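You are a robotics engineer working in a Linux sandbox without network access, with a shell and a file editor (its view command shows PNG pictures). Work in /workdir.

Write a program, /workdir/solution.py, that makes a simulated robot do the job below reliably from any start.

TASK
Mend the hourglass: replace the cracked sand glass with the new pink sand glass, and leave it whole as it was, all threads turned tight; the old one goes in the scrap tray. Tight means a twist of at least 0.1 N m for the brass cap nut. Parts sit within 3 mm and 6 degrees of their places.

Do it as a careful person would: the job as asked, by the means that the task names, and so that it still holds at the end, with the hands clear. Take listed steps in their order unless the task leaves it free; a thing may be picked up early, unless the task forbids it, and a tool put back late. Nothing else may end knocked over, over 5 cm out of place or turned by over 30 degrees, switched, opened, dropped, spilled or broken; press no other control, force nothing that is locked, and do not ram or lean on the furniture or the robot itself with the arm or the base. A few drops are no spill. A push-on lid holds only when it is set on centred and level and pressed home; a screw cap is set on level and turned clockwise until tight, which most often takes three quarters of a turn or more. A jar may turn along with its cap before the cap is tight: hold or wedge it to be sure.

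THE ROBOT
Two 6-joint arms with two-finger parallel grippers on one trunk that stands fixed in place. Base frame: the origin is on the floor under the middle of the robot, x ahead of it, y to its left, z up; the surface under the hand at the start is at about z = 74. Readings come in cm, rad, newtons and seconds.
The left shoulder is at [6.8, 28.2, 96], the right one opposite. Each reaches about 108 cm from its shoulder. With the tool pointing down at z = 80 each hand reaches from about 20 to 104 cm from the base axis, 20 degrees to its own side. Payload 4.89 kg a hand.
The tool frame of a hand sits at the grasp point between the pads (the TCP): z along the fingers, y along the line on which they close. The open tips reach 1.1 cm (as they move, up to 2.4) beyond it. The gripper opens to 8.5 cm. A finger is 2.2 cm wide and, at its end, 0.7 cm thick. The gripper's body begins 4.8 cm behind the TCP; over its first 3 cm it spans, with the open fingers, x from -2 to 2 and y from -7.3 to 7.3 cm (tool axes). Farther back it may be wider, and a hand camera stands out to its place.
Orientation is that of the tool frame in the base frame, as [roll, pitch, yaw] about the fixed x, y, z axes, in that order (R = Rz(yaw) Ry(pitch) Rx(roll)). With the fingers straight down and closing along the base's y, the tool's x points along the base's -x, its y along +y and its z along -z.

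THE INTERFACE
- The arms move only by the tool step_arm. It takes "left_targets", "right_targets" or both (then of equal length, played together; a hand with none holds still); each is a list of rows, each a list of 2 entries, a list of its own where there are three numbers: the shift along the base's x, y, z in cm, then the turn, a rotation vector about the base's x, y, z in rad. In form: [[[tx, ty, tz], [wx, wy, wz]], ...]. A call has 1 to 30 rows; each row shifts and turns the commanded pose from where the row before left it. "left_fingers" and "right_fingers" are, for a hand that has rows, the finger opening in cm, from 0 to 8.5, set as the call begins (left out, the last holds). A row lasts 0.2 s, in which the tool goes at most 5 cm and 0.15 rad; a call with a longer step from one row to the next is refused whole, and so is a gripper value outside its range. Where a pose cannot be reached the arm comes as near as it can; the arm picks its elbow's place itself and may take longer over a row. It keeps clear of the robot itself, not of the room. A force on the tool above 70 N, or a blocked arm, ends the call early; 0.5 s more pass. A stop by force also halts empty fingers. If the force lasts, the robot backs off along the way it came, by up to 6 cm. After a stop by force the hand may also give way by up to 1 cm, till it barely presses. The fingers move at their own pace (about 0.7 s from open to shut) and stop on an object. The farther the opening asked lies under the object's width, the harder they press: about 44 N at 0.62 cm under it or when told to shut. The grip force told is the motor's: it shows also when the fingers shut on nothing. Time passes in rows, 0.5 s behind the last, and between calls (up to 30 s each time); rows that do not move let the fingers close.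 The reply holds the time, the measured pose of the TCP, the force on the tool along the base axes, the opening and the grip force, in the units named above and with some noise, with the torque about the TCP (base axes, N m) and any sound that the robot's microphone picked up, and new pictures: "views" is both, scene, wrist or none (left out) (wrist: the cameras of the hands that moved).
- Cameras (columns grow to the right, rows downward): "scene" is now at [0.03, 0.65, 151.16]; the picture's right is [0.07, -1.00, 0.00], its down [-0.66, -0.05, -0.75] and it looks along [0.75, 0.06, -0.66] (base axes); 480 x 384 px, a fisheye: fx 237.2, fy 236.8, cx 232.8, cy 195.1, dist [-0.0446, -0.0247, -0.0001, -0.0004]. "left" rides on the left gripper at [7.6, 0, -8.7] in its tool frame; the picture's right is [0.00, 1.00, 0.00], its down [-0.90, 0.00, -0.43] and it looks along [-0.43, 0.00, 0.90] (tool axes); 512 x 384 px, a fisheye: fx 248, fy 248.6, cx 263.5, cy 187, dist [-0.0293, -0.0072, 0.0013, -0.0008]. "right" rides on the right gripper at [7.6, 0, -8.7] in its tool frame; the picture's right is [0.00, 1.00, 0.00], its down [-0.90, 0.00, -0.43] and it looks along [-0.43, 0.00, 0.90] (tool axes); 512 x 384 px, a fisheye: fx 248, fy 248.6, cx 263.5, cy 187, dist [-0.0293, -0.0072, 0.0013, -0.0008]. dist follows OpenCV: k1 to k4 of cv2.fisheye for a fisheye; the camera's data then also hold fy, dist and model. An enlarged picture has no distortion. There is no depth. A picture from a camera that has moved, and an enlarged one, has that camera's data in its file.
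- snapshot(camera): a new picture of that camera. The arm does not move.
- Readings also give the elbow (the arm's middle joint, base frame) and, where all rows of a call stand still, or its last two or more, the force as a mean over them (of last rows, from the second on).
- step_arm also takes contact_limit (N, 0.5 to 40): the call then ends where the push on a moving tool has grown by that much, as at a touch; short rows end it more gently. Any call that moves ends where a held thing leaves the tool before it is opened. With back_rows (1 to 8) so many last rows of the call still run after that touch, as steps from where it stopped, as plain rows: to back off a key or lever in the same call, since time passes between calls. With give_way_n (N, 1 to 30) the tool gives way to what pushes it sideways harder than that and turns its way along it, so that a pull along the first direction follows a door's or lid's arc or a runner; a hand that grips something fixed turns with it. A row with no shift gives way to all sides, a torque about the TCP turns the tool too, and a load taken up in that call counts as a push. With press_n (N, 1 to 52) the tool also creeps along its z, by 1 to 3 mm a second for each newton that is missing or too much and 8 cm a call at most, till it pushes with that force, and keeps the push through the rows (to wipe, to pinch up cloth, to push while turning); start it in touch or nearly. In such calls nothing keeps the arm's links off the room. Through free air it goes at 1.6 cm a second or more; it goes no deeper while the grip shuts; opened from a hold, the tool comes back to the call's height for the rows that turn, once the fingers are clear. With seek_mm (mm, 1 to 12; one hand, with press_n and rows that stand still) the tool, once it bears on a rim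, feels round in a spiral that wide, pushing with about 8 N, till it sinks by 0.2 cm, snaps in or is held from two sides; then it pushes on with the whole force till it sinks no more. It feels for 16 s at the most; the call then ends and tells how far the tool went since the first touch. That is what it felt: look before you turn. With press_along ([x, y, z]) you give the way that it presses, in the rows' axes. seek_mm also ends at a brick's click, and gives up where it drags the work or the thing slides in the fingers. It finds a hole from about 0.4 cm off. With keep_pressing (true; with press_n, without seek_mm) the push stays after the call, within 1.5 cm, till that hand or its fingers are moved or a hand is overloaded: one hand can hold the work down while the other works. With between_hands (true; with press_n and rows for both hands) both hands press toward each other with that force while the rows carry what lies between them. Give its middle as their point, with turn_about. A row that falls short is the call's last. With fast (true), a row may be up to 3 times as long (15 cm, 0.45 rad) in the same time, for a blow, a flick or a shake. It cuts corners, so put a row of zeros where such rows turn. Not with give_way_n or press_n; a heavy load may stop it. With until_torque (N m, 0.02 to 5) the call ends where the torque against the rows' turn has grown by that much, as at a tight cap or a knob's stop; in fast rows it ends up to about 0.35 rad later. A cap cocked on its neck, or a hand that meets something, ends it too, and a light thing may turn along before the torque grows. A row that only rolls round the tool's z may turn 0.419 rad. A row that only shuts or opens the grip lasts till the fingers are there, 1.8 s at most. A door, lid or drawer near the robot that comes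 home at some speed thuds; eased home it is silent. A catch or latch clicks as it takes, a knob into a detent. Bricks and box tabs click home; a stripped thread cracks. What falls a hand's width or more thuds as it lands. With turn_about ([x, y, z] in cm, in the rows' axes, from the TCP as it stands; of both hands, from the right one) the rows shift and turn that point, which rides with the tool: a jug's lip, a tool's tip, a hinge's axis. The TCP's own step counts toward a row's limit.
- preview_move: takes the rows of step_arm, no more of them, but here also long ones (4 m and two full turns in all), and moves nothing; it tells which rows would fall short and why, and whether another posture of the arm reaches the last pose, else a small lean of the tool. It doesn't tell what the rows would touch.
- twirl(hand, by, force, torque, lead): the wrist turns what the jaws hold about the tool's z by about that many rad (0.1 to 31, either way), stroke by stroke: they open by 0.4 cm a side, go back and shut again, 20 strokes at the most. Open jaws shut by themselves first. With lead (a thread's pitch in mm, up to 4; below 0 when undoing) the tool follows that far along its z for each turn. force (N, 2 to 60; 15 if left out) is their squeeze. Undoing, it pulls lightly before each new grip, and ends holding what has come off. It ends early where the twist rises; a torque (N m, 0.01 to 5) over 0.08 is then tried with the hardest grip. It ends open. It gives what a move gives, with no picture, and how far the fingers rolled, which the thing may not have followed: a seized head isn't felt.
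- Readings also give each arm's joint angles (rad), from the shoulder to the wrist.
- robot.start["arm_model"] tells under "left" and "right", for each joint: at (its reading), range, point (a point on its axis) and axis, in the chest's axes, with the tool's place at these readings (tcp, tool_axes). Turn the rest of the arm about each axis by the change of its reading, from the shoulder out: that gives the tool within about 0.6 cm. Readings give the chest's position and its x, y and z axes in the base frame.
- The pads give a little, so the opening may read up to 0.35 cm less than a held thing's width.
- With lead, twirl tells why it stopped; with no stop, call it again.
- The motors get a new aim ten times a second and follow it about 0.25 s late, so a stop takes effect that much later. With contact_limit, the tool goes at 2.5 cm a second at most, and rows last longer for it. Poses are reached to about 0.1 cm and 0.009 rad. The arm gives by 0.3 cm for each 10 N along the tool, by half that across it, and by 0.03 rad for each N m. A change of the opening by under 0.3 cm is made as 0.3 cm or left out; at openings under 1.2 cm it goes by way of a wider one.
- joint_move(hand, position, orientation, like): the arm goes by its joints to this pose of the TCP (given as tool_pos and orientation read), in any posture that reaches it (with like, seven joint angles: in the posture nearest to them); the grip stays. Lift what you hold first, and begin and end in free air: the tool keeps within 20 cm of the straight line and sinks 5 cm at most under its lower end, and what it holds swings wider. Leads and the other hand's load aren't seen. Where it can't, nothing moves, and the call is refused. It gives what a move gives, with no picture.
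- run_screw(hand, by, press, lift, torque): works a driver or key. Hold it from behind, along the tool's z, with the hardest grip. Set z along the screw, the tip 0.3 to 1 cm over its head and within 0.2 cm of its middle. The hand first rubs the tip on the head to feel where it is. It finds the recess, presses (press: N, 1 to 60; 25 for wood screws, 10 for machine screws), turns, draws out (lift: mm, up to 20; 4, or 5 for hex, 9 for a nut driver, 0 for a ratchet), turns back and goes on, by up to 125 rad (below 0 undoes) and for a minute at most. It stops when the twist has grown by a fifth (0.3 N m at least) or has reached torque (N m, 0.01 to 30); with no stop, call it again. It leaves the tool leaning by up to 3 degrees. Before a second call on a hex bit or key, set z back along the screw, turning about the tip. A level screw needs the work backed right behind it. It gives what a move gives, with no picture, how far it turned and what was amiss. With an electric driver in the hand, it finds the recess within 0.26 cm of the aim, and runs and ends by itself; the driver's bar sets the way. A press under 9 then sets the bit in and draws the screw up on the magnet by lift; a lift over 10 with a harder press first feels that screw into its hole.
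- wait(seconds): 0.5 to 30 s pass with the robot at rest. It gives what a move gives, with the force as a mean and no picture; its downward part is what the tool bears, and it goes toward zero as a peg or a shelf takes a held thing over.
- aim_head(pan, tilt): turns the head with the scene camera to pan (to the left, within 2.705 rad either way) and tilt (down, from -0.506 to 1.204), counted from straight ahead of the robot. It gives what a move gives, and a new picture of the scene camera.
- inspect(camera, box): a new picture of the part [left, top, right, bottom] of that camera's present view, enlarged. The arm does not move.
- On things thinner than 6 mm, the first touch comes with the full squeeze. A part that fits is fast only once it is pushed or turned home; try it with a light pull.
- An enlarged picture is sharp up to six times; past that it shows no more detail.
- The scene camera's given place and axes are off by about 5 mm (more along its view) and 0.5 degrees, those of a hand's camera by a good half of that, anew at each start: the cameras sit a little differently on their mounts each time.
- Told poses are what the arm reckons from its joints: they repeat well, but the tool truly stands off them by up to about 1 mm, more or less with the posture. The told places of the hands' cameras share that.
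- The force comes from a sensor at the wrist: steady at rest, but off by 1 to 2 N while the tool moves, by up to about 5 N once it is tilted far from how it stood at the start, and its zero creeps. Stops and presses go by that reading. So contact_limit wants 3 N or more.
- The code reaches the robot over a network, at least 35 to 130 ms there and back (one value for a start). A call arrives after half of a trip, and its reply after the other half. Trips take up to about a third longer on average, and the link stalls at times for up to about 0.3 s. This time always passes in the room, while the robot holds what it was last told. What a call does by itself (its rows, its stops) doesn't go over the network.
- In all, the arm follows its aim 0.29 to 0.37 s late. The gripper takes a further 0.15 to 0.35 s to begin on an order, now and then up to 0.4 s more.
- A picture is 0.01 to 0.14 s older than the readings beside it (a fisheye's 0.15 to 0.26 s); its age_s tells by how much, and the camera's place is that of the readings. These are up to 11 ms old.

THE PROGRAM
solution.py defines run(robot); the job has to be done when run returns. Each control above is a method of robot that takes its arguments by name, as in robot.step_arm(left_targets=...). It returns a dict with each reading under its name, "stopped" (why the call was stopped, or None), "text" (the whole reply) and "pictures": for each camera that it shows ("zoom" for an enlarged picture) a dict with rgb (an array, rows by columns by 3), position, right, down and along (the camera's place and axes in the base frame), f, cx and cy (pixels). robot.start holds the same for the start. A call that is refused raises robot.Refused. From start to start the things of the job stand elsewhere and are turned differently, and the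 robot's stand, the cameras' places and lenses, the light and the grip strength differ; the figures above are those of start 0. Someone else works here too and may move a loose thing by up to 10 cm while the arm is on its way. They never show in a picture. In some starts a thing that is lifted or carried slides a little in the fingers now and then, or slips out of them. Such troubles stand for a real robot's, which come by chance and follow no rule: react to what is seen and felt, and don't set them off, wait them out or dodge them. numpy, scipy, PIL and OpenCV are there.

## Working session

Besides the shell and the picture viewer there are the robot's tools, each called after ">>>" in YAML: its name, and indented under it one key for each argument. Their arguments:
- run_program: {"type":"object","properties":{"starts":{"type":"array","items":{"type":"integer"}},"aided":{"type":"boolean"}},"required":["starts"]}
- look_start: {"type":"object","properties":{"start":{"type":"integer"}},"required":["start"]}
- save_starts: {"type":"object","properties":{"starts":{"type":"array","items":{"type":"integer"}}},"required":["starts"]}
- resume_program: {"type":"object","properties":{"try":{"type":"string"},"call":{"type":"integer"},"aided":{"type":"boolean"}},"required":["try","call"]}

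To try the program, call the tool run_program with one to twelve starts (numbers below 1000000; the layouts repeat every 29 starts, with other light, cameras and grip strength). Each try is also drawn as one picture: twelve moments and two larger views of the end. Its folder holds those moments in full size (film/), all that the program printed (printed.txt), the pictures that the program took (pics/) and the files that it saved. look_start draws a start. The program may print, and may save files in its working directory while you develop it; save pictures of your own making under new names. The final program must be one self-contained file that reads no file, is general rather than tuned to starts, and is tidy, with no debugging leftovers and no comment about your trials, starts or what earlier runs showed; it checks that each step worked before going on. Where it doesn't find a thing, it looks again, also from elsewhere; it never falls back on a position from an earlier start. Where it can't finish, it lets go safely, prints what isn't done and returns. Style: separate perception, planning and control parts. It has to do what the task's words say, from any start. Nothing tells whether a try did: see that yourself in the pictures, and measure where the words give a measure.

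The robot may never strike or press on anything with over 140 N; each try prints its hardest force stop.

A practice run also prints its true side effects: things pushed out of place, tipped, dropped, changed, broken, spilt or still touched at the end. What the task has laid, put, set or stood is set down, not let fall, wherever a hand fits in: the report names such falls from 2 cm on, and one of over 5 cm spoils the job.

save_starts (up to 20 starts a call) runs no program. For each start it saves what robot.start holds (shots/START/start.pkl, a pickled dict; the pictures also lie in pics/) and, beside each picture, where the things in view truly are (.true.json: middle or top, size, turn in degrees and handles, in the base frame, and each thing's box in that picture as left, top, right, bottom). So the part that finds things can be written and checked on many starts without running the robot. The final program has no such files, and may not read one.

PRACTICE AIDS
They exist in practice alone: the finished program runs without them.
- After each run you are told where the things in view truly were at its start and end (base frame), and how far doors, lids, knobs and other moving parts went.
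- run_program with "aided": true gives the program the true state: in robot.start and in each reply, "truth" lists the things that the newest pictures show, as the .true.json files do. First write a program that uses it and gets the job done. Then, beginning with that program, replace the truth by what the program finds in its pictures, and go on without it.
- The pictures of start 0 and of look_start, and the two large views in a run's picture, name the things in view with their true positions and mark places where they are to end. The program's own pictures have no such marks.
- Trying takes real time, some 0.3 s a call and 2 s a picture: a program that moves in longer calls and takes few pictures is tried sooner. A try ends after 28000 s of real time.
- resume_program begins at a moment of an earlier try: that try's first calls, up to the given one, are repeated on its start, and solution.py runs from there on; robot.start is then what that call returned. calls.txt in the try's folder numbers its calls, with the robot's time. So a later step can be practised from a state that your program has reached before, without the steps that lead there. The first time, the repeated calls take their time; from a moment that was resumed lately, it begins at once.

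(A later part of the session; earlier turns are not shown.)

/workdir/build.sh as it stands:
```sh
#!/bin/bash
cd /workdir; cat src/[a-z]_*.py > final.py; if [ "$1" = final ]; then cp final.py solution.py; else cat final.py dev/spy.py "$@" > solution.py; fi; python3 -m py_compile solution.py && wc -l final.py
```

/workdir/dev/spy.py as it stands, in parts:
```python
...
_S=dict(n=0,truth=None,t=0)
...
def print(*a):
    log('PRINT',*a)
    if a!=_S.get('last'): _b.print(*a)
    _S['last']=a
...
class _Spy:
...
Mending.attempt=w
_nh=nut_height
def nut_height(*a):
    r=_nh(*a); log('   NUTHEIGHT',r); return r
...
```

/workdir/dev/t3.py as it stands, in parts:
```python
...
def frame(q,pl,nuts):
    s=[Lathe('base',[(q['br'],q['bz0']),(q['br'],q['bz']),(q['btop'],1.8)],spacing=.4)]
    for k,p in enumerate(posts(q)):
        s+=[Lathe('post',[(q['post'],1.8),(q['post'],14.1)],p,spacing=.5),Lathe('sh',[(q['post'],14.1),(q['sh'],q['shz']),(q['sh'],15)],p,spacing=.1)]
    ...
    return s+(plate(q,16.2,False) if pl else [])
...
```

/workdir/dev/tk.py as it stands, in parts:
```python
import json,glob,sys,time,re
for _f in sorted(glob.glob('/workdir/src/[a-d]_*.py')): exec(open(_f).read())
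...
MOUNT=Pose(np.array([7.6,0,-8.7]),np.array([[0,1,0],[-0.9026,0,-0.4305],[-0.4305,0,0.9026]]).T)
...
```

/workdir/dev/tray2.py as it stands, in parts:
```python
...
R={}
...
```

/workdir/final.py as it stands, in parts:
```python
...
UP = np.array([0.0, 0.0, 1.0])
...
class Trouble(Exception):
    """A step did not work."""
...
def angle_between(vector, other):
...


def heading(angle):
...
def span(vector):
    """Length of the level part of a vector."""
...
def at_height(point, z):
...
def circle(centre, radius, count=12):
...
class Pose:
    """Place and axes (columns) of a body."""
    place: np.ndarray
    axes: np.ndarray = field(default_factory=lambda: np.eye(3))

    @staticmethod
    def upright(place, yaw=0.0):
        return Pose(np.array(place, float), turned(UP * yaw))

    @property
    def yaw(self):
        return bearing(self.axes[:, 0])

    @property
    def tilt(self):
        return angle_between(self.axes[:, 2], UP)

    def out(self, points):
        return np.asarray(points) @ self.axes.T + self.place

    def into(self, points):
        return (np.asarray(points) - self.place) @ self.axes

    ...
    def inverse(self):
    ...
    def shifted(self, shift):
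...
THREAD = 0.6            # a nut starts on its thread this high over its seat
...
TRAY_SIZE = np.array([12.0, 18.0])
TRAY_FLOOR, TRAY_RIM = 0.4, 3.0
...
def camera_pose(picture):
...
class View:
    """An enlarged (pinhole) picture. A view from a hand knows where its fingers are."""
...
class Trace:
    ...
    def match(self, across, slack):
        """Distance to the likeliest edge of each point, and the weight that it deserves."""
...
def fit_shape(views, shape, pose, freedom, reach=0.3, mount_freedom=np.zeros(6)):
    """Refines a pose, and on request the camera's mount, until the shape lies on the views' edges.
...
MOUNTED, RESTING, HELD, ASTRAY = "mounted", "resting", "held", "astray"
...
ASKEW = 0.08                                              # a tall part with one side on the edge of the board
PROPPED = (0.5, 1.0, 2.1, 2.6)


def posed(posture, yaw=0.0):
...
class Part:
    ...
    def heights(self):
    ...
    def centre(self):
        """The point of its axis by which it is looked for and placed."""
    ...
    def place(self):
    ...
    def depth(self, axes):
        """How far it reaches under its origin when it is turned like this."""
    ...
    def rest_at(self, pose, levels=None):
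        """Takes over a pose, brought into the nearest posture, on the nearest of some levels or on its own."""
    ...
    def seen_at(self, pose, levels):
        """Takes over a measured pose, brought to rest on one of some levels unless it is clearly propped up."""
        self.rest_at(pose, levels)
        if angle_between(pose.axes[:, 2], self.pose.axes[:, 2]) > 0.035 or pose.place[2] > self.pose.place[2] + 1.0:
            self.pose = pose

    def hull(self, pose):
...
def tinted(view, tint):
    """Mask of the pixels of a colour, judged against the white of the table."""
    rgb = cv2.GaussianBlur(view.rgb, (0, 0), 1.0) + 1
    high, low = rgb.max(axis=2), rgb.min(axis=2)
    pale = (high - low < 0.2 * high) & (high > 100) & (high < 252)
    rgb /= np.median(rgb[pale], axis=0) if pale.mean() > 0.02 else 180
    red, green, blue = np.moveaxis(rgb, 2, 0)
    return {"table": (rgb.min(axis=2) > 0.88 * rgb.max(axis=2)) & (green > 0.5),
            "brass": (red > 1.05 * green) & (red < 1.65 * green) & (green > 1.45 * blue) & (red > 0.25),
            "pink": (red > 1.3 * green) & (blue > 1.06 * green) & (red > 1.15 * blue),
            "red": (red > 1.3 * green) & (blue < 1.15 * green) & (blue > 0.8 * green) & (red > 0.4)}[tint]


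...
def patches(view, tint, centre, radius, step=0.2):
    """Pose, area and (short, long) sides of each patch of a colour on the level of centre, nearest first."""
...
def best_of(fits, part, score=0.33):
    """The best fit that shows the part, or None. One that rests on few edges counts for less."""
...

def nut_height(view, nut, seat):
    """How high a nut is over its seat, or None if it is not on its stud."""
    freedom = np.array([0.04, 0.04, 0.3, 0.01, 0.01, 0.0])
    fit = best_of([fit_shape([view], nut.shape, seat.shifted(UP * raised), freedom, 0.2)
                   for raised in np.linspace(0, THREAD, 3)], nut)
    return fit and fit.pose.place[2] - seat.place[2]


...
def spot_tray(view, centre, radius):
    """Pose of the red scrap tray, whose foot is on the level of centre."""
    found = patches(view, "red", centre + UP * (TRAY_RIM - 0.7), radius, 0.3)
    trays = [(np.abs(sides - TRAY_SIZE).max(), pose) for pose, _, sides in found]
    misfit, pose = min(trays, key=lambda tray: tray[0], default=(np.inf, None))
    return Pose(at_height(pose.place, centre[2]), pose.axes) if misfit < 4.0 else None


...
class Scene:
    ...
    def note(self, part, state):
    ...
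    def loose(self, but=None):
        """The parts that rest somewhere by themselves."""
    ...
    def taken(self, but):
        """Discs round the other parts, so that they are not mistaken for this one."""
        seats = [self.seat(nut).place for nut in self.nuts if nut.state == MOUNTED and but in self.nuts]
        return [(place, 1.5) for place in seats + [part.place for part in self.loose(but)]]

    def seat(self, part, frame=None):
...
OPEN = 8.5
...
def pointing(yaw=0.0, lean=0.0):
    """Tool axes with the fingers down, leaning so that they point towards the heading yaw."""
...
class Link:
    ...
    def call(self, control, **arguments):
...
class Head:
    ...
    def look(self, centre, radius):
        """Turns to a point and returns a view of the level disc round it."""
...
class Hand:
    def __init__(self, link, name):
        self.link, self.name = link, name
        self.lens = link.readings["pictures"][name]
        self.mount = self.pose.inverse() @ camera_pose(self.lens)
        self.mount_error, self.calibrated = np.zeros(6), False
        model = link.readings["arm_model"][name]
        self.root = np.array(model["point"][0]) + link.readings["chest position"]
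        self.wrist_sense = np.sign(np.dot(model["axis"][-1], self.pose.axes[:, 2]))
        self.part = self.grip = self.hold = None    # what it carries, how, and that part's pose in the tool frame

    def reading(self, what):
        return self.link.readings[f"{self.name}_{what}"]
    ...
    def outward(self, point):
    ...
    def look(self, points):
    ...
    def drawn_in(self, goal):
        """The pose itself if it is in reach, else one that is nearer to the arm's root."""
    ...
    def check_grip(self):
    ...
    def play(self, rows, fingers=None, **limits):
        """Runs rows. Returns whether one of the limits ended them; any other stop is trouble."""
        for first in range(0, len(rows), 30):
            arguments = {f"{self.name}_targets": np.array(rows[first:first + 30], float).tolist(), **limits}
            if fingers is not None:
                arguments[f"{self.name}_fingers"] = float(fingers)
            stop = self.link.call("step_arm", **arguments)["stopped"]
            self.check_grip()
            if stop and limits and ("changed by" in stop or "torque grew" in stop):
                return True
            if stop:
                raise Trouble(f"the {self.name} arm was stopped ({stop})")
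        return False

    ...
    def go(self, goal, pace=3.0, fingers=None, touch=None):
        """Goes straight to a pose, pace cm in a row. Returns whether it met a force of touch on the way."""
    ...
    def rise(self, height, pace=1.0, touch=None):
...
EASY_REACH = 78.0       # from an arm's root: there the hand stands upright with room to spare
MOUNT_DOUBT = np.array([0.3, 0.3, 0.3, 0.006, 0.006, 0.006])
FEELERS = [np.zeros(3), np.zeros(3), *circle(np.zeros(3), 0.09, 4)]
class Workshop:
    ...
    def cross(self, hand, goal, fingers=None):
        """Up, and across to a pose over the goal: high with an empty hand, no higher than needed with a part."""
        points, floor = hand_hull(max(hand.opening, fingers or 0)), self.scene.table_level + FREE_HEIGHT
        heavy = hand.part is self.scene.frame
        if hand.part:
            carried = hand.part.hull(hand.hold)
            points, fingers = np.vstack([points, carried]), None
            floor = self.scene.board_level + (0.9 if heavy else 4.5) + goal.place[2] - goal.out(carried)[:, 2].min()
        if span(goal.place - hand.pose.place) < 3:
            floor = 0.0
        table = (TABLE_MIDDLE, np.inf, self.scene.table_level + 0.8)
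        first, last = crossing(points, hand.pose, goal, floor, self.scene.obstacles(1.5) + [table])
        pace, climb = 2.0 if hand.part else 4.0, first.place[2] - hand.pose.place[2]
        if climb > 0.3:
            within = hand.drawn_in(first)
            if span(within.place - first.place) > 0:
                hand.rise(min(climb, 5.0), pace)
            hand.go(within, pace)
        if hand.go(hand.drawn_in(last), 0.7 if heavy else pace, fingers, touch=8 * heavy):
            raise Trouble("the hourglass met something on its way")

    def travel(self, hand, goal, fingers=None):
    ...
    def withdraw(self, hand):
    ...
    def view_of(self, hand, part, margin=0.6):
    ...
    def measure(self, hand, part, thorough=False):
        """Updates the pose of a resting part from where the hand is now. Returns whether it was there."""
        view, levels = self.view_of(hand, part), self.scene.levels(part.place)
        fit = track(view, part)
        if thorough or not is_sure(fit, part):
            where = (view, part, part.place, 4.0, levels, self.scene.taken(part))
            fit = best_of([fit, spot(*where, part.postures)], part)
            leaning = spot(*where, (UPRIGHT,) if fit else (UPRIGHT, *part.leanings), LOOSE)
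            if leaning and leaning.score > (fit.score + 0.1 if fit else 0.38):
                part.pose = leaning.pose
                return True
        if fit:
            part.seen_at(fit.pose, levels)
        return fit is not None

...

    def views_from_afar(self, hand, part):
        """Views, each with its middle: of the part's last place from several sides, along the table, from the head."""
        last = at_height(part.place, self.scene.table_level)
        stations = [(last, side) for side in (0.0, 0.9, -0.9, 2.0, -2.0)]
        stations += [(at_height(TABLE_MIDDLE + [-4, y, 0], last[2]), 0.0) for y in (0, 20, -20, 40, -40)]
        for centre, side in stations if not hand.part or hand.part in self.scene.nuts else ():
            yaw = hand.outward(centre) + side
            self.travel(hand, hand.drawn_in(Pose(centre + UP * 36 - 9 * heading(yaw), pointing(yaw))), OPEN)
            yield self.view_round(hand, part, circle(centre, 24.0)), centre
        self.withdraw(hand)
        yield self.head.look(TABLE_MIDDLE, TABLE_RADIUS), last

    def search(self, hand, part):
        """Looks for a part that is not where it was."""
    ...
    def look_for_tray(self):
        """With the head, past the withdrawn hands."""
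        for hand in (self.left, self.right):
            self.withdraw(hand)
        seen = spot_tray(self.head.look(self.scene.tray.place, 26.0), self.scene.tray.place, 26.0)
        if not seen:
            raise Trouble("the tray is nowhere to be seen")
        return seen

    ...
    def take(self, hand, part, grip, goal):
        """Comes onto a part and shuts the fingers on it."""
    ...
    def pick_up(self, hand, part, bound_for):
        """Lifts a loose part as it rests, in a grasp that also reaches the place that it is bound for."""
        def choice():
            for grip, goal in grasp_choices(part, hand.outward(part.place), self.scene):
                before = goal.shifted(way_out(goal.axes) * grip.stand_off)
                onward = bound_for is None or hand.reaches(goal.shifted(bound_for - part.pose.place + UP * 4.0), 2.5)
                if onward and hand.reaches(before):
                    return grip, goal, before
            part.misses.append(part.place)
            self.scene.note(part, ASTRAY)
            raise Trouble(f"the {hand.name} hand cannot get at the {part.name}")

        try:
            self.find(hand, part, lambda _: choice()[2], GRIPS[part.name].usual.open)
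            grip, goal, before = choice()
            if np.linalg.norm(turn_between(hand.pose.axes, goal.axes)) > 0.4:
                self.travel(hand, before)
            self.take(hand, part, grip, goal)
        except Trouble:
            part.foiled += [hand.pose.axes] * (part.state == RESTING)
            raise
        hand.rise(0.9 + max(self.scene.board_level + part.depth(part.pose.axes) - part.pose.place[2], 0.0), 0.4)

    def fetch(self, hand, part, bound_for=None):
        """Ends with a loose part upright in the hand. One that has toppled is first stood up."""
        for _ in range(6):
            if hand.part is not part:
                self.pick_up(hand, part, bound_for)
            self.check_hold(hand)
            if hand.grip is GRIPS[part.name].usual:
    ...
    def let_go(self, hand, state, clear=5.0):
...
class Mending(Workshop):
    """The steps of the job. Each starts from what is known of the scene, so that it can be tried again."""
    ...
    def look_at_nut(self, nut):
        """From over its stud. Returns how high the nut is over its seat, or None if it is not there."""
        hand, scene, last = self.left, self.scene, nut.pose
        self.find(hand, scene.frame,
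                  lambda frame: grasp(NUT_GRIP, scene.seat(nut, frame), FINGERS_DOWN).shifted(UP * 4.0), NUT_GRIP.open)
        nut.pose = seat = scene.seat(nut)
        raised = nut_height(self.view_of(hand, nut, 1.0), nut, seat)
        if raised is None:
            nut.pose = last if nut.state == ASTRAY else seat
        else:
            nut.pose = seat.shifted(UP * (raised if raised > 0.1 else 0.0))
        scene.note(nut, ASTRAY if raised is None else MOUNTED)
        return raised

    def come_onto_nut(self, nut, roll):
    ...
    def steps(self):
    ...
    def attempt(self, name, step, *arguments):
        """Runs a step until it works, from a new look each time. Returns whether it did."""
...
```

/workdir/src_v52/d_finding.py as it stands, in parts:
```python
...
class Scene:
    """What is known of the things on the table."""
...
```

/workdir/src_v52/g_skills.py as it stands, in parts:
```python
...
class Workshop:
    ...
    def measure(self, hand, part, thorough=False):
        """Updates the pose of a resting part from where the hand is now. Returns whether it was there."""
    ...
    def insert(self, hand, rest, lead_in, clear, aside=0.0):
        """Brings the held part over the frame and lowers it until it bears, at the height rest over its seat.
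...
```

```bash
cd /workdir && python3 - <<'E'
import re
def sub(f,a,b):
    s=open(f).read(); assert s.count(a)==1,(f,a,s.count(a)); open(f,'w').write(s.replace(a,b))
d='src/d_finding.py'
sub(d,'''            "red": (red > 1.3 * green) & (blue < 1.15 * green) & (blue > 0.8 * green) & (red > 0.4)}[tint]''',
'''            "red": (red > 1.3 * green) & (blue < 1.15 * green) & (blue > 0.8 * green) & (red > 0.4),
            "scarlet": (red > 1.6 * green) & (blue < 1.3 * green) & (blue > 0.8 * green) & (red > 0.5)}[tint]''')
sub(d,'''    """Pose of the red scrap tray, whose foot is on the level of centre."""
    found = patches(view, "red", centre + UP * (TRAY_RIM - 0.7), radius, 0.3)
    trays = [(np.abs(sides - TRAY_SIZE).max(), pose) for pose, _, sides in found]
''','''    """Pose of the scrap tray, whose foot is on the level of centre. Its stronger tint sets it off from reddish wood."""
    trays = [(np.abs(sides - TRAY_SIZE).max(), pose) for tint in ("red", "scarlet")
             for pose, _, sides in patches(view, tint, centre + UP * (TRAY_RIM - 0.7), radius, 0.3)]
''')
sub(d,'''        """Takes over a measured pose, brought to rest on one of some levels unless it is clearly propped up."""
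        self.rest_at(pose, levels)
        if angle_between(pose.axes[:, 2], self.pose.axes[:, 2]) > 0.035 or pose.place[2] > self.pose.place[2] + 1.0:
            self.pose = pose
''','''        """Takes over a measured pose. Unless it is clearly propped up, it rests on a level under where its top is."""
        self.rest_at(pose, levels)
        if angle_between(pose.axes[:, 2], self.pose.axes[:, 2]) > 0.035 or pose.place[2] > self.pose.place[2] + 1.0:
            self.pose = pose
        top = UP * self.heights[1]
        self.pose = self.pose.shifted(at_height(pose.out(top) - self.pose.out(top), 0.0))
''')
sub(d,'''def nut_height(view, nut, seat):
    """How high a nut is over its seat, or None if it is not on its stud."""
    freedom = np.array([0.04, 0.04, 0.3, 0.01, 0.01, 0.0])
    fit = best_of([fit_shape([view], nut.shape, seat.shifted(UP * raised), freedom, 0.2)
                   for raised in np.linspace(0, THREAD, 3)], nut)
    return fit and fit.pose.place[2] - seat.place[2]
''','''def nut_offset(view, nut, seat):
    """How far a nut is from its seat, or None if it is not on its stud."""
    for play in (0.04, 0.4):
        freedom = np.array([play, play, 0.3, 0.01, 0.01, 0.0])
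        fits = [fit_shape([view], nut.shape, seat.shifted(UP * raised), freedom, 0.16 + play)
                for raised in np.linspace(0, THREAD, 3)]
        fit = best_of([fit for fit in fits if span(fit.pose.place - seat.place) < ON_STUD], nut)
        if fit:
            return fit.pose.place - seat.place
    return None
''')
sub(d,'''PROPPED = (0.5, 1.0, 2.1, 2.6)
''','''PROPPED = (0.5, 1.0, 2.1, 2.6)
ON_STUD = 0.8                                             # a nut cannot stand beside a stud as near as this
''')
sub(d,'''        """Discs round the other parts, so that they are not mistaken for this one."""
        seats = [self.seat(nut).place for nut in self.nuts if nut.state == MOUNTED and but in self.nuts]
        return [(place, 1.5) for place in seats + [part.place for part in self.loose(but)]]
''','''        """Discs round the other parts and the studs, so that what is there is not mistaken for this loose part."""
        seats = [(self.seat(nut).place, 1.5 if nut.state == MOUNTED else ON_STUD) for nut in self.nuts]
        return [(part.place, 1.5) for part in self.loose(but)] + seats * (but in self.nuts)
''')

f='src/f_control.py'
sub(f,'''        self.part = self.grip = self.hold = None    # what it carries, how, and that part's pose in the tool frame
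''','''        self.part = self.grip = self.hold = None    # what it carries, how, and that part's pose in the tool frame
        self.wary = False                           # it has run into something, and feels its way from then on
''')
sub(f,'''            stop = self.link.call("step_arm", **arguments)["stopped"]
            self.check_grip()
            if stop and limits and ("changed by" in stop or "torque grew" in stop):
''','''            stop = self.link.call("step_arm", **arguments)["stopped"]
            self.wary |= "passed its limit" in (stop or "")
            self.check_grip()
            if stop and limits and ("changed by" in stop or "torque grew" in stop):
''')
sub(f,'''    @property
    def roll(self):''','''    @property
    def load(self):
        return -self.reading("contact_force")[2]

    @property
    def roll(self):''')

g='src/g_skills.py'
sub(g,'''        if hand.go(hand.drawn_in(last), 0.7 if heavy else pace, fingers, touch=8 * heavy):
            raise Trouble("the hourglass met something on its way")
''','''        careful = heavy or hand.wary
        if hand.go(hand.drawn_in(last), 0.7 if careful else pace, fingers, touch=8 * careful):
            raise Trouble(f"the {hand.name} hand met something on its way")
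''')
sub(g,'''            if leaning and leaning.score > (fit.score + 0.1 if fit else 0.38):
                part.pose = leaning.pose
                return True
        if fit:
''','''            if leaning and leaning.score > (fit.score + 0.1 if fit else 0.38):
                fit = leaning
        if fit:
''')
sub(g,'''    def views_from_afar(self, hand, part):''','''    def hover(self, hand, centre, side=0.0):
        """Brings the hand's camera high over a point of the table."""
        yaw = hand.outward(centre) + side
        self.travel(hand, hand.drawn_in(Pose(centre + UP * 36 - 9 * heading(yaw), pointing(yaw))), OPEN)

    def views_from_afar(self, hand, part):''')
sub(g,'''            yaw = hand.outward(centre) + side
            self.travel(hand, hand.drawn_in(Pose(centre + UP * 36 - 9 * heading(yaw), pointing(yaw))), OPEN)
            yield self.view_round''','''            self.hover(hand, centre, side)
            yield self.view_round''')
sub(g,'''        """With the head, past the withdrawn hands."""
        for hand in (self.left, self.right):
            self.withdraw(hand)
        seen = spot_tray(self.head.look(self.scene.tray.place, 26.0), self.scene.tray.place, 26.0)
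        if not seen:
''','''        """With the head, past the withdrawn hands, or else from above."""
        last = self.scene.tray.place
        for hand in (self.left, self.right):
            self.withdraw(hand)
        seen = spot_tray(self.head.look(last, 26.0), last, 26.0)
        if not seen:
            hand = self.left if self.right.part else self.right
            self.hover(hand, last)
            seen = spot_tray(hand.look(circle(last, 26.0)), last, 26.0)
        if not seen:
''')
sub(g,'''                self.travel(hand, before)
            self.take(hand, part, grip, goal)
        except Trouble:
            part.foiled += [hand.pose.axes] * (part.state == RESTING)
            raise
        hand.rise(0.9 + max(self.scene.board_level + part.depth(part.pose.axes) - part.pose.place[2], 0.0), 0.4)
''','''                self.travel(hand, before)
            unladen = hand.load
            self.take(hand, part, grip, goal)
        except Trouble:
            part.foiled += [hand.pose.axes] * (part.state == RESTING)
            raise
        start = hand.pose
        hand.rise(0.9 + max(self.scene.board_level + part.depth(part.pose.axes) - part.pose.place[2], 0.0), 0.4)
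        if part is not self.scene.frame and hand.load - unladen > LIGHT:
            hand.go(start, 0.2)
            self.let_go(hand, ASTRAY)
            raise Trouble(f"the {part.name} is caught on something")
''')
sub(g,'''MOUNT_DOUBT =''','''LIGHT = 5.0             # N: no single part weighs as much, but the hourglass does
MOUNT_DOUBT =''')

h='src/h_job.py'
sub(h,'''        raised = nut_height(self.view_of(hand, nut, 1.0), nut, seat)
        if raised is None:
            nut.pose = last if nut.state == ASTRAY else seat
        else:
            nut.pose = seat.shifted(UP * (raised if raised > 0.1 else 0.0))
        scene.note(nut, ASTRAY if raised is None else MOUNTED)
        return raised
''','''        offset = nut_offset(self.view_of(hand, nut, 1.0), nut, seat)
        if offset is None:
            nut.pose = last if nut.state == ASTRAY else seat
            scene.note(nut, ASTRAY)
            return None
        nut.pose = seat.shifted(offset if offset[2] > 0.1 else at_height(offset, 0.0))
        scene.note(nut, MOUNTED)
        return offset[2]
''')
sub('dev/spy.py','''_nh=nut_height
def nut_height(*a):''','''_nh=nut_offset
def nut_offset(*a):''')
E
./build.sh final; awk 'length>120' final.py; python3 -c "import ast;ast.parse(open('final.py').read())"; grep -h "STOP" runs/05[35]_*/log.txt | sed 's/.*STOP//; s/[0-9.]\+/N/g' | sort | uniq -c | sort -rn | cut -c1-200
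```

```text
1909 final.py
    221  stopped in row N (left hand): the torque grew by the amount asked; the commanded pose is now the measured one 
    189  stopped in row N (left hand): the force on the tool changed by as much as was asked; the commanded pose now lies on the row's line, as far along as th 
    121  stopped in row N (left hand): the force on the tool changed by as much as was asked; the commanded pose now lies on the row's line, as far along as t 
     71  stopped in row N (right hand): the force on the tool changed by as much as was asked; the commanded pose now lies on the row's line, as far along as  
     15  stopped in row N (right hand): the force on the tool changed by as much as was asked; the commanded pose now lies on the row's line, as far along as t 
      6  stopped in row N (left hand): the force on the tool passed its limit at N N (the readings are from after the stop); the commanded pose is now the me 
      3  stopped in row N (left hand): the force on the tool passed its limit at N N (the readings are from after the stop); the commanded pose is now the mea 
      1  stopped in row N (right hand): the held thing left the tool; the commanded pose is now the measured one 
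      1  stopped in row N (left hand): the held thing left the tool; the commanded pose is now the measured one EXTRA ['heard: thud']
```

```bash
cd /workdir && python3 - <<'E'
def sub(f,a,b):
    s=open(f).read(); assert s.count(a)==1,(f,a,s.count(a)); open(f,'w').write(s.replace(a,b))
sub('src/d_finding.py','''        """Discs round the other parts and the studs, so that what is there is not mistaken for this loose part."""
        seats = [(self.seat(nut).place, 1.5 if nut.state == MOUNTED else ON_STUD) for nut in self.nuts]
        return [(part.place, 1.5) for part in self.loose(but)] + seats * (but in self.nuts)
''','''        """Discs round the other parts, so that they are not mistaken for this one."""
        seats = [self.seat(nut).place for nut in self.nuts if nut.state == MOUNTED and but in self.nuts]
        return [(place, 1.5) for place in seats + [part.place for part in self.loose(but)]]
''')
sub('src/g_skills.py','''                fit = leaning
''','''                fit, levels = leaning, None
''')
E
cat > dev/t158.py <<'E'
import sys; sys.path.insert(0,'/workdir/dev')
from tk import *
for _f in sorted(glob.glob(f'/workdir/src/[a-h]_*.py')): exec(open(_f).read())
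import pickle
run='runs/055_start158'
d=pickle.load(open(f'{run}/state_12.pkl','rb'))
pics=sorted(glob.glob(f'{run}/pics/*_zoom.png'),key=lambda f:int(f.split('/')[-1].split('_')[0]))
calls=[int(re.match(r'\[(\d+)\]',l).group(1)) for l in open(f'{run}/log.txt') if 'ZOOM' in l]
P=dict(zip(calls,pics))
w=Mending.__new__(Mending); s=w.scene=Scene(d['level'])
ticks=np.arange(-42,42,0.5); s.table=((np.array([76,0,74.])+np.stack([*np.meshgrid(ticks,ticks),np.zeros((168,168))],axis=-1)).reshape(-1,3),d['bare']/4)
s.tray=Pose(*d['tray'])
for p,(st,po) in zip([s.frame,s.plate,*s.nuts,s.old_glass,s.new_glass],d['parts']): p.pose=Pose(*po); s.note(p,st)
s.note(s.nuts[0],MOUNTED); s.frame.pose=Pose.upright([63.85,6.53,74],np.radians(7))
class H:
    part=None
    def look(s,points):
        f=P[s.k][:-4]; c=json.load(open(f+'.json')); c['rgb']=cv2.imread(f+'.png')[...,::-1]
        return View(c,d['hands']['left'][0],0.04,camera_pose(c)@MOUNT.inverse(),3.19)
h=H(); n=s.nuts[0]
for k in (583,586):
    h.k=k; print(k,w.measure(h,s.frame),s.frame.pose.place,np.degrees(s.frame.pose.yaw),np.degrees(s.frame.pose.tilt),'seat',s.seat(n).place)
for k in (587,591):
    h.k=k; v=w.view_of(h,n,1.0)
    print(k,'at seat',nut_offset(v,n,s.seat(n)))
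    true=Pose(np.array([68.68,7.15,90.2]))
    for r in (0.15,0.3,0.55,0.75,1.2):
        print('  off by',r,[ (lambda o: None if o is None else np.round(o+e,2).tolist())(nut_offset(v,n,true.shifted(e))) for e in circle(np.zeros(3),r,4)])
E
python3 dev/t158.py
```

```text
583 True [64.205  8.567 74.   ] -18.200429431286864 2.262688641645801e-16 seat [68.67   7.099 90.2  ]
586 True [64.29   8.665 74.   ] -19.067871079859984 6.346525815493469e-19 seat [68.732  7.129 90.2  ]
587 at seat [-0.021  0.009 -0.025]
  off by 0.15 [[0.1, -0.01, -0.14], [0.01, -0.01, -0.0], [-0.13, -0.0, 0.22], [0.01, -0.01, 0.0]]
  off by 0.3 [[0.02, -0.01, -0.0], [0.01, -0.01, -0.0], [0.01, -0.01, 0.0], [0.01, -0.01, 0.0]]
  off by 0.55 [[0.02, -0.01, -0.01], [0.01, -0.01, -0.0], [0.01, -0.01, 0.01], [0.01, -0.01, 0.0]]
  off by 0.75 [None, [0.01, -0.01, -0.0], [-0.22, -0.01, 0.36], [0.01, -0.01, 0.0]]
  off by 1.2 [None, None, None, None]
591 at seat [ 0.    -0.02  -0.022]
  off by 0.15 [[0.11, -0.04, -0.11], [0.05, -0.05, -0.02], [-0.13, -0.03, 0.27], [0.02, -0.06, 0.03]]
  off by 0.3 [[0.05, -0.05, -0.02], [0.05, -0.05, -0.02], [0.05, -0.05, -0.01], [0.05, -0.05, -0.02]]
  off by 0.55 [[0.05, -0.05, -0.01], [0.05, -0.05, -0.02], [0.03, -0.05, 0.01], [0.05, -0.05, -0.02]]
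  off by 0.75 [None, [0.05, -0.05, -0.02], [-0.16, -0.04, 0.32], [0.05, -0.05, -0.02]]
  off by 1.2 [None, None, None, None]
```

```bash
cd /workdir && cat > dev/nh.py <<'E'
import sys; sys.path.insert(0,'/workdir/dev')
from tk import *
import pickle
nut=Scene(74).nuts[0]; R={}
V=lambda s: np.array([float(x) for x in s.split()])
for run in sorted(sum((glob.glob(f'runs/{b}_start*') for b in sys.argv[1:]),[])):
    pics=sorted(glob.glob(f'{run}/pics/*_zoom.png'),key=lambda f:int(f.split('/')[-1].split('_')[0])); k=-1
    d=pickle.load(open(sorted(glob.glob(f'{run}/state_*.pkl'))[-1],'rb')); err=d['hands']['left'][0]
    L=open(f'{run}/log.txt').read().split('\n')
    for i,l in enumerate(L):
        if 'ZOOM' in l: k+=1
        if 'NUTHEIGHT' in l:
            m=re.search(r'FIT nut \[([^\]]*)\].*d=\[([^\]]*)\].* w=(\S+)',L[i-3]); seat=Pose(V(m.group(1))-V(m.group(2)))
            v=load(pics[k][:-4],err,float(m.group(3))); row=[]
            for play in (0.04,0.15,0.4):
                fr=np.array([play,play,0.3,0.01,0.01,0])
                f=best_of([fit_shape([v],nut.shape,seat.shifted(UP*r),fr,0.16+play) for r in np.linspace(0,THREAD,3)],nut)
                o=(f.pose.place-seat.place) if f else np.full(3,np.nan); R.setdefault(play,[]).append([*o,f.score if f else 0]); row.append(np.round(o,2))
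            if not np.abs(np.array(row)[:,2]).max()<0.12: print(run,l,row)
for p,v in R.items():
    v=np.array(v); print(p,len(v),'none',np.isnan(v[:,0]).sum(),'mean',np.nanmean(v,0),'sd',np.nanstd(v,0),'max',np.nanmax(v,0),'min',np.nanmin(v,0))
E
python3 dev/nh.py 053 055
```

```text
runs/053_start140    NUTHEIGHT None [array([nan, nan, nan]), array([nan, nan, nan]), array([nan, nan, nan])]
runs/055_start158    NUTHEIGHT None [array([nan, nan, nan]), array([nan, nan, nan]), array([-0.43, -0.35, -0.01])]
runs/055_start158    NUTHEIGHT None [array([nan, nan, nan]), array([-0.08, -0.12, -0.03]), array([-0.09, -0.12, -0.02])]
0.04 144 none 3 mean [-0.     0.004  0.005  0.613] sd [0.009 0.011 0.022 0.101] max [0.022 0.028 0.057 0.722] min [-0.04  -0.027 -0.056  0.   ]
0.15 144 none 2 mean [0.001 0.003 0.    0.621] sd [0.02  0.016 0.022 0.086] max [0.055 0.035 0.062 0.73 ] min [-0.106 -0.117 -0.048  0.   ]
0.4 144 none 1 mean [-0.001  0.001  0.     0.625] sd [0.042 0.034 0.022 0.068] max [0.06  0.036 0.053 0.732] min [-0.432 -0.35  -0.051  0.   ]
```

```bash
cd /workdir && python3 - <<'E'
def sub(f,a,b):
    s=open(f).read(); assert s.count(a)==1,(f,a,s.count(a)); open(f,'w').write(s.replace(a,b))
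sub('src/d_finding.py','''    for play in (0.04, 0.4):
        freedom = np.array([play, play, 0.3, 0.01, 0.01, 0.0])
        fits = [fit_shape([view], nut.shape, seat.shifted(UP * raised), freedom, 0.16 + play)
                for raised in np.linspace(0, THREAD, 3)]
        fit = best_of([fit for fit in fits if span(fit.pose.place - seat.place) < ON_STUD], nut)
        if fit:
            return fit.pose.place - seat.place
    return None
''','''    freedom = np.array([0.4, 0.4, 0.3, 0.01, 0.01, 0.0])
    fits = [fit_shape([view], nut.shape, seat.shifted(UP * raised), freedom, reach)
            for raised, reach in product(np.linspace(0, THREAD, 3), (0.2, 0.55))]
    fit = best_of([fit for fit in fits if span(fit.pose.place - seat.place) < ON_STUD], nut)
    return fit and fit.pose.place - seat.place
''')
E
python3 dev/t158.py | tail -12; cat build.sh dev/sc8.py dev/sc_common.py
```

```text
587 at seat [-0.037  0.011 -0.004]
  off by 0.15 [[0.01, -0.01, -0.0], [0.01, -0.01, -0.0], [0.01, -0.01, 0.0], [0.01, -0.01, 0.0]]
  off by 0.3 [[0.02, -0.01, -0.01], [0.01, -0.01, -0.0], [0.01, -0.01, 0.01], [0.01, -0.01, 0.0]]
  off by 0.55 [[0.02, -0.01, -0.01], [0.01, -0.01, -0.0], [0.0, -0.01, 0.01], [0.01, -0.01, 0.0]]
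  off by 0.75 [None, [0.01, -0.01, -0.0], [-0.22, -0.01, 0.37], [0.01, -0.01, 0.0]]
  off by 1.2 [None, None, None, None]
591 at seat [-0.002 -0.025 -0.019]
  off by 0.15 [[0.05, -0.05, -0.02], [0.05, -0.05, -0.02], [0.05, -0.05, -0.01], [0.05, -0.05, -0.02]]
  off by 0.3 [[0.05, -0.05, -0.02], [0.05, -0.05, -0.02], [0.05, -0.05, -0.01], [0.05, -0.05, -0.02]]
  off by 0.55 [[0.05, -0.05, -0.01], [0.05, -0.05, -0.02], [0.03, -0.05, 0.01], [0.05, -0.05, -0.02]]
  off by 0.75 [None, [0.05, -0.05, -0.02], [-0.16, -0.04, 0.32], [0.05, -0.05, -0.02]]
  off by 1.2 [None, None, None, None]
#!/bin/bash
cd /workdir; cat src/[a-z]_*.py > final.py; if [ "$1" = final ]; then cp final.py solution.py; else cat final.py dev/spy.py "$@" > solution.py; fi; python3 -m py_compile solution.py && wc -l final.py
def _drop(j,hand,part,at,v=(0,0,0)):
    j.fetch(hand,part); j.travel(hand,Pose(np.array(at,float),hand.pose.axes))
    try: hand.play([[np.array(v,float),np.zeros(3)]]*4,hand.grip.open+0.6)
    except Trouble as t: log('DROPPED',t)
    j.link.call('wait',seconds=2)
def _lay(j,hand,part,flip=False):
    "upright -> lying (flip: and on to upside down)"
    G=GRIPS[part.name]; g=replace(G.to_stand_up,lean=G.to_stand_up.lean+LYING)
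    j.fetch(hand,part); place,yaw=j.turning_place(hand); j.set_down(hand,part.resting(place,np.eye(3)),pointing(yaw,hand.grip.lean))
    j.find(hand,part,lambda p:grasp(g,p,pointing(yaw,g.lean)).shifted(UP*g.stand_off),g.open)
    j.take(hand,part,g,grasp(g,part.pose,pointing(yaw,g.lean))); hand.rise(1.5); j.check_hold(hand)
    j.set_down(hand,part.resting(place,posed(LYING,yaw)),pointing(yaw,g.lean-LYING)); log('LAID')
    if flip:
        g=G.from_above; ax=pointing(yaw+g.side)
        j.find(hand,part,lambda p:grasp(g,p,ax).shifted(UP*g.stand_off),g.open); ax=pointing(bearing(part.pose.axes[:,2])+g.side)
        j.take(hand,part,g,grasp(g,part.pose,ax)); hand.rise(1.5); j.check_hold(hand)
        j.set_down(hand,part.resting(place,posed(LYING,yaw+np.pi)),turned(UP*(yaw+np.pi-bearing(part.pose.axes[:,2])))@hand.pose.axes)
        g=replace(G.to_lay_down,lean=G.to_lay_down.lean-LYING); ax=pointing(yaw,g.lean)
        j.find(hand,part,lambda p:grasp(g,p,ax).shifted(way_out(ax)*g.stand_off),g.open); ax=pointing(bearing(-part.pose.axes[:,2]),g.lean)
        j.take(hand,part,g,grasp(g,part.pose,ax).shifted(UP*0.6)); hand.rise(1.5); j.check_hold(hand)
        j.set_down(hand,part.resting(place,posed(UPSIDE_DOWN)),pointing(yaw,g.lean+LYING)); log('FLIPPED')
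def _forget(j,part):
    part.pose=Pose(part.place+[2,-3,8.]); j.scene.note(part,ASTRAY)
def _recover(j,hand,part,label):
    t=_S['t']; ok=j.attempt(label,j.fetch,hand,part)
    if ok: j.link.call('inspect',camera=hand.name,box=[200,150,330,280])
    T=[(x['name'][-6:],x['centre'],x.get('tilt')) for x in _S['truth'] if part.name.split()[0] in x['name'] and 'centre' in x and np.linalg.norm(np.array(x['centre'])-hand.pose.place)<12]
    print(label,ok,round(_S['t']-t),T); return ok
def run(robot):
    j=Mending(_Spy(robot)); s=j.scene; steps=j.steps()
    for st in steps[:3]:
        if not j.attempt(*st): print('FAILED',st[0]); return
    def tr(name): return [(x['centre'],x.get('yaw'),x.get('tilt')) for x in _S['truth'] if name in x['name']]
    def edge(a,b):
        return next(a+(b-a)*t for t in np.linspace(0,1,200) if s.room(a+(b-a)*t)<0)
    def drop(h,part,place,up):
        j.fetch(h,part); j.travel(h,setting(h.hold,Pose(at_height(place,s.board_level+up)),pointing(h.outward(place),lean_of(h.pose.axes))))
        try: h.play([STILL]*4,h.grip.open+0.6)
        except Trouble as t: log('DROPPED',t)
        j.link.call('wait',seconds=2); j.link.call('inspect',camera=h.name,box=[200,150,330,280])
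    if s.frame.pose.place[1]>4:
        h=j.carrier; e=edge(j.work_place,j.home.place); u=heading(bearing(j.home.place-j.work_place))
        for d in (-4.5,-2.0,-0.3,1.5):
            drop(h,s.frame,e+d*u,0.9); T=tr('frame'); t=_S['t']; j.free_fingers()
            ok=j.attempt('frame',j.bring_hourglass_near); print(d,T,ok,round(_S['t']-t),tr('frame'))
            if not ok: return
        print(j.attempt('back',j.put_hourglass_back))
    else:
        h=j.left; g=s.new_glass; j.attempt('cal',j.calibrate,h)
        a=at_height(g.place+[-22,8,0],s.table_level); e=edge(a,at_height(g.place,s.table_level)); u=heading(bearing(g.place-a))
        for d in (-1.0,-0.2):
            drop(h,g,e+d*u,1.5); T=tr('pink'); t=_S['t']; j.free_fingers()
            ok=j.attempt('pink',lambda:(j.fetch(h,g),j.mend_hold(h))); print(d,T,ok,round(_S['t']-t))
            if not ok: return
        j.park(h,a); _lay(j,h,g); _forget(j,g); t=_S['t']; T=tr('pink')
        ok=j.attempt('pink',lambda:(j.fetch(h,g),j.mend_hold(h))); print('lying',T,ok,round(_S['t']-t))
    j.attempt('clear',j.clear_hands)
def _drop(j,hand,part,at,v=(0,0,0)):
    j.fetch(hand,part); j.travel(hand,Pose(np.array(at,float),hand.pose.axes))
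    try: hand.play([[np.array(v,float),np.zeros(3)]]*4,hand.grip.open+0.6)
    except Trouble as t: log('DROPPED',t)
    j.link.call('wait',seconds=2)
def _lay(j,hand,part,flip=False):
    "upright -> lying (flip: and on to upside down)"
    G=GRIPS[part.name]; g=replace(G.to_stand_up,lean=G.to_stand_up.lean+LYING)
    j.fetch(hand,part); place,yaw=j.turning_place(hand); j.set_down(hand,part.resting(place,np.eye(3)),pointing(yaw,hand.grip.lean))
    j.find(hand,part,lambda p:grasp(g,p,pointing(yaw,g.lean)).shifted(UP*g.stand_off),g.open)
    j.take(hand,part,g,grasp(g,part.pose,pointing(yaw,g.lean))); hand.rise(1.5); j.check_hold(hand)
    j.set_down(hand,part.resting(place,posed(LYING,yaw)),pointing(yaw,g.lean-LYING)); log('LAID')
    if flip:
        g=G.from_above; ax=pointing(yaw+g.side)
        j.find(hand,part,lambda p:grasp(g,p,ax).shifted(UP*g.stand_off),g.open); ax=pointing(bearing(part.pose.axes[:,2])+g.side)
        j.take(hand,part,g,grasp(g,part.pose,ax)); hand.rise(1.5); j.check_hold(hand)
        j.set_down(hand,part.resting(place,posed(LYING,yaw+np.pi)),turned(UP*(yaw+np.pi-bearing(part.pose.axes[:,2])))@hand.pose.axes)
        g=replace(G.to_lay_down,lean=G.to_lay_down.lean-LYING); ax=pointing(yaw,g.lean)
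        j.find(hand,part,lambda p:grasp(g,p,ax).shifted(way_out(ax)*g.stand_off),g.open); ax=pointing(bearing(-part.pose.axes[:,2]),g.lean)
        j.take(hand,part,g,grasp(g,part.pose,ax).shifted(UP*0.6)); hand.rise(1.5); j.check_hold(hand)
        j.set_down(hand,part.resting(place,posed(UPSIDE_DOWN)),pointing(yaw,g.lean+LYING)); log('FLIPPED')
def _forget(j,part):
    part.pose=Pose(part.place+[2,-3,8.]); j.scene.note(part,ASTRAY)
def _recover(j,hand,part,label):
    t=_S['t']; ok=j.attempt(label,j.fetch,hand,part)
    if ok: j.link.call('inspect',camera=hand.name,box=[200,150,330,280])
    T=[(x['name'][-6:],x['centre'],x.get('tilt')) for x in _S['truth'] if part.name.split()[0] in x['name'] and 'centre' in x and np.linalg.norm(np.array(x['centre'])-hand.pose.place)<12]
    print(label,ok,round(_S['t']-t),T); return ok
```

```bash
cd /workdir && cat > dev/sc9.py <<'E'
_st=spot_tray
def run(robot):
    global spot_tray
    j=Mending(_Spy(robot)); s=j.scene; steps=j.steps()
    def tr(name): return [(x['centre'],x.get('yaw'),x.get('tilt')) for x in _S['truth'] if name in x['name']]
    for st in steps[:4]:
        if not j.attempt(*st): print('FAILED',st[0]); return
    n=s.nuts[0]; n.pose=s.seat(n); s.note(n,ASTRAY); T=tr('frame')
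    try: j.fetch(j.left,n); print('LIFTED IT'); return
    except Trouble as t: print('staged:',t)
    j.link.call('inspect',camera='left',box=[150,50,380,280]); print(T,tr('frame'))
    j.left.wary=j.right.wary=True
    spot_tray=lambda v,*a: None if v.tool is None else _st(v,*a)
    for st in steps[4:]:
        if not j.attempt(*st): print('FAILED',st[0]); return
    print('done',_S['t'])
E
./build.sh dev/sc9.py
```

```text
1906 final.py
```

>>> run_program:
  starts: [158,163,101]
  aided: true

```text
start 158: the program ran to its end; ended at 1847 s after 965 calls; force stops 0; side effects: none; picture: runs/056_start158/film.png
truly, at the start (base frame, cm): hourglass frame middle [80.7, 5.6, 83.2], turned -90.0 degrees; pink sand glass middle [86.7, 18.6, 81.2], turned -90.0 degrees; hourglass end plate middle [80.7, 5.6, 90.7], turned -90.0 degrees; brass cap nut middle [85.4, 5.6, 91.9], turned -90.0 degrees; brass cap nut middle [78.3, 9.7, 91.9], turned -90.0 degrees; cracked sand glass middle [80.7, 5.6, 83.0], turned -90.0 degrees; scrap tray top [83.7, -14.4, 75.1], turned -90.0 degrees
truly, at the end (base frame, cm): hourglass frame middle [80.7, 5.6, 83.2], turned -90.0 degrees; pink sand glass middle [80.8, 5.7, 83.0], turned -135.0 degrees; hourglass end plate middle [80.8, 5.7, 90.7], turned -90.0 degrees; brass cap nut middle [85.4, 5.6, 91.9], turned 155.0 degrees; brass cap nut middle [78.4, 9.7, 91.9], turned 168.0 degrees; brass cap nut middle [78.4, 1.6, 91.9], turned 175.0 degrees; cracked sand glass middle [82.0, -15.1, 81.6], turned -136.0 degrees; scrap tray top [83.7, -14.4, 75.1], turned -90.0 degrees
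staged: the cap nut is caught on something
[([63.0, 5.0, 82.5], -90.0, 0)] [([64.7, 4.7, 82.5], -91.0, 0)]
Trouble in 'put the pink glass in': the pink glass has slid in the fingers.
done 1846.5

start 163: the program ran to its end; ended at 1931 s after 974 calls; force stops 0; side effects: none; picture: runs/056_start163/film.png
truly, at the start (base frame, cm): hourglass frame middle [80.5, -4.0, 83.2], turned -90.0 degrees; pink sand glass middle [86.5, 9.0, 81.2], turned -90.0 degrees; hourglass end plate middle [80.5, -4.0, 90.7], turned -90.0 degrees; brass cap nut middle [78.1, 0.0, 91.9], turned -90.0 degrees; brass cap nut middle [78.1, -8.1, 91.9], turned -90.0 degrees; cracked sand glass middle [80.5, -4.0, 83.0], turned -90.0 degrees; scrap tray top [83.5, -24.0, 75.1], turned -90.0 degrees; scrap tray middle [83.5, -24.0, 76.2], turned -90.0 degrees
truly, at the end (base frame, cm): hourglass frame middle [80.3, -4.1, 83.2], turned -90.0 degrees; pink sand glass middle [80.3, -4.1, 83.0], turned -128.0 degrees; hourglass end plate middle [80.4, -4.1, 90.7], turned -90.0 degrees; brass cap nut middle [85.0, -4.1, 91.9], turned 137.0 degrees; brass cap nut middle [78.0, 0.0, 91.9], turned 138.0 degrees; brass cap nut middle [78.0, -8.2, 91.9], turned 125.0 degrees; cracked sand glass middle [81.8, -24.7, 81.6], turned -136.0 degrees; scrap tray top [83.5, -24.0, 75.1], turned -90.0 degrees
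staged: the cap nut is caught on something
[([63.9, -7.3, 82.5], -90.0, 0)] [([65.0, -7.6, 82.5], -89.0, 0)]
done 1930.5

start 101: the program ran to its end; ended at 1897 s after 974 calls; force stops 0; side effects: none; picture: runs/056_start101/film.png
truly, at the start (base frame, cm): hourglass frame middle [82.5, 9.9, 83.2], turned -87.0 degrees; pink sand glass middle [87.9, 23.2, 81.2], turned -87.0 degrees; hourglass end plate middle [82.5, 9.9, 90.7], turned -87.0 degrees; brass cap nut middle [87.2, 10.1, 91.9], turned -87.0 degrees; brass cap nut middle [80.0, 13.9, 91.9], turned -87.0 degrees; brass cap nut middle [80.3, 5.7, 91.9], turned -87.0 degrees; cracked sand glass middle [82.5, 9.9, 83.0], turned -87.0 degrees; scrap tray top [86.4, -9.9, 75.1], turned -87.0 degrees
truly, at the end (base frame, cm): hourglass frame middle [82.6, 10.0, 83.2], turned -88.0 degrees; pink sand glass middle [82.5, 10.0, 83.0], turned -131.0 degrees; hourglass end plate middle [82.5, 10.0, 90.7], turned -88.0 degrees; brass cap nut middle [87.3, 10.2, 91.9], turned 158.0 degrees; brass cap nut middle [80.1, 14.0, 91.9], turned 156.0 degrees; brass cap nut middle [80.4, 5.8, 91.9], turned 166.0 degrees; cracked sand glass middle [85.0, -10.5, 81.6], turned -130.0 degrees; scrap tray top [86.4, -9.9, 75.1], turned -87.0 degrees
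staged: the cap nut is caught on something
[([64.5, 6.5, 82.5], -88.0, 0)] [([66.1, 6.4, 82.5], -88.0, 0)]
done 1896.7
```

```bash
cd /workdir && ./build.sh final && awk 'length>120' final.py && cmp final.py solution.py && cp final.py final_057.py && rm -rf src_v57 && cp -r src src_v57
```

```text
1906 final.py
```

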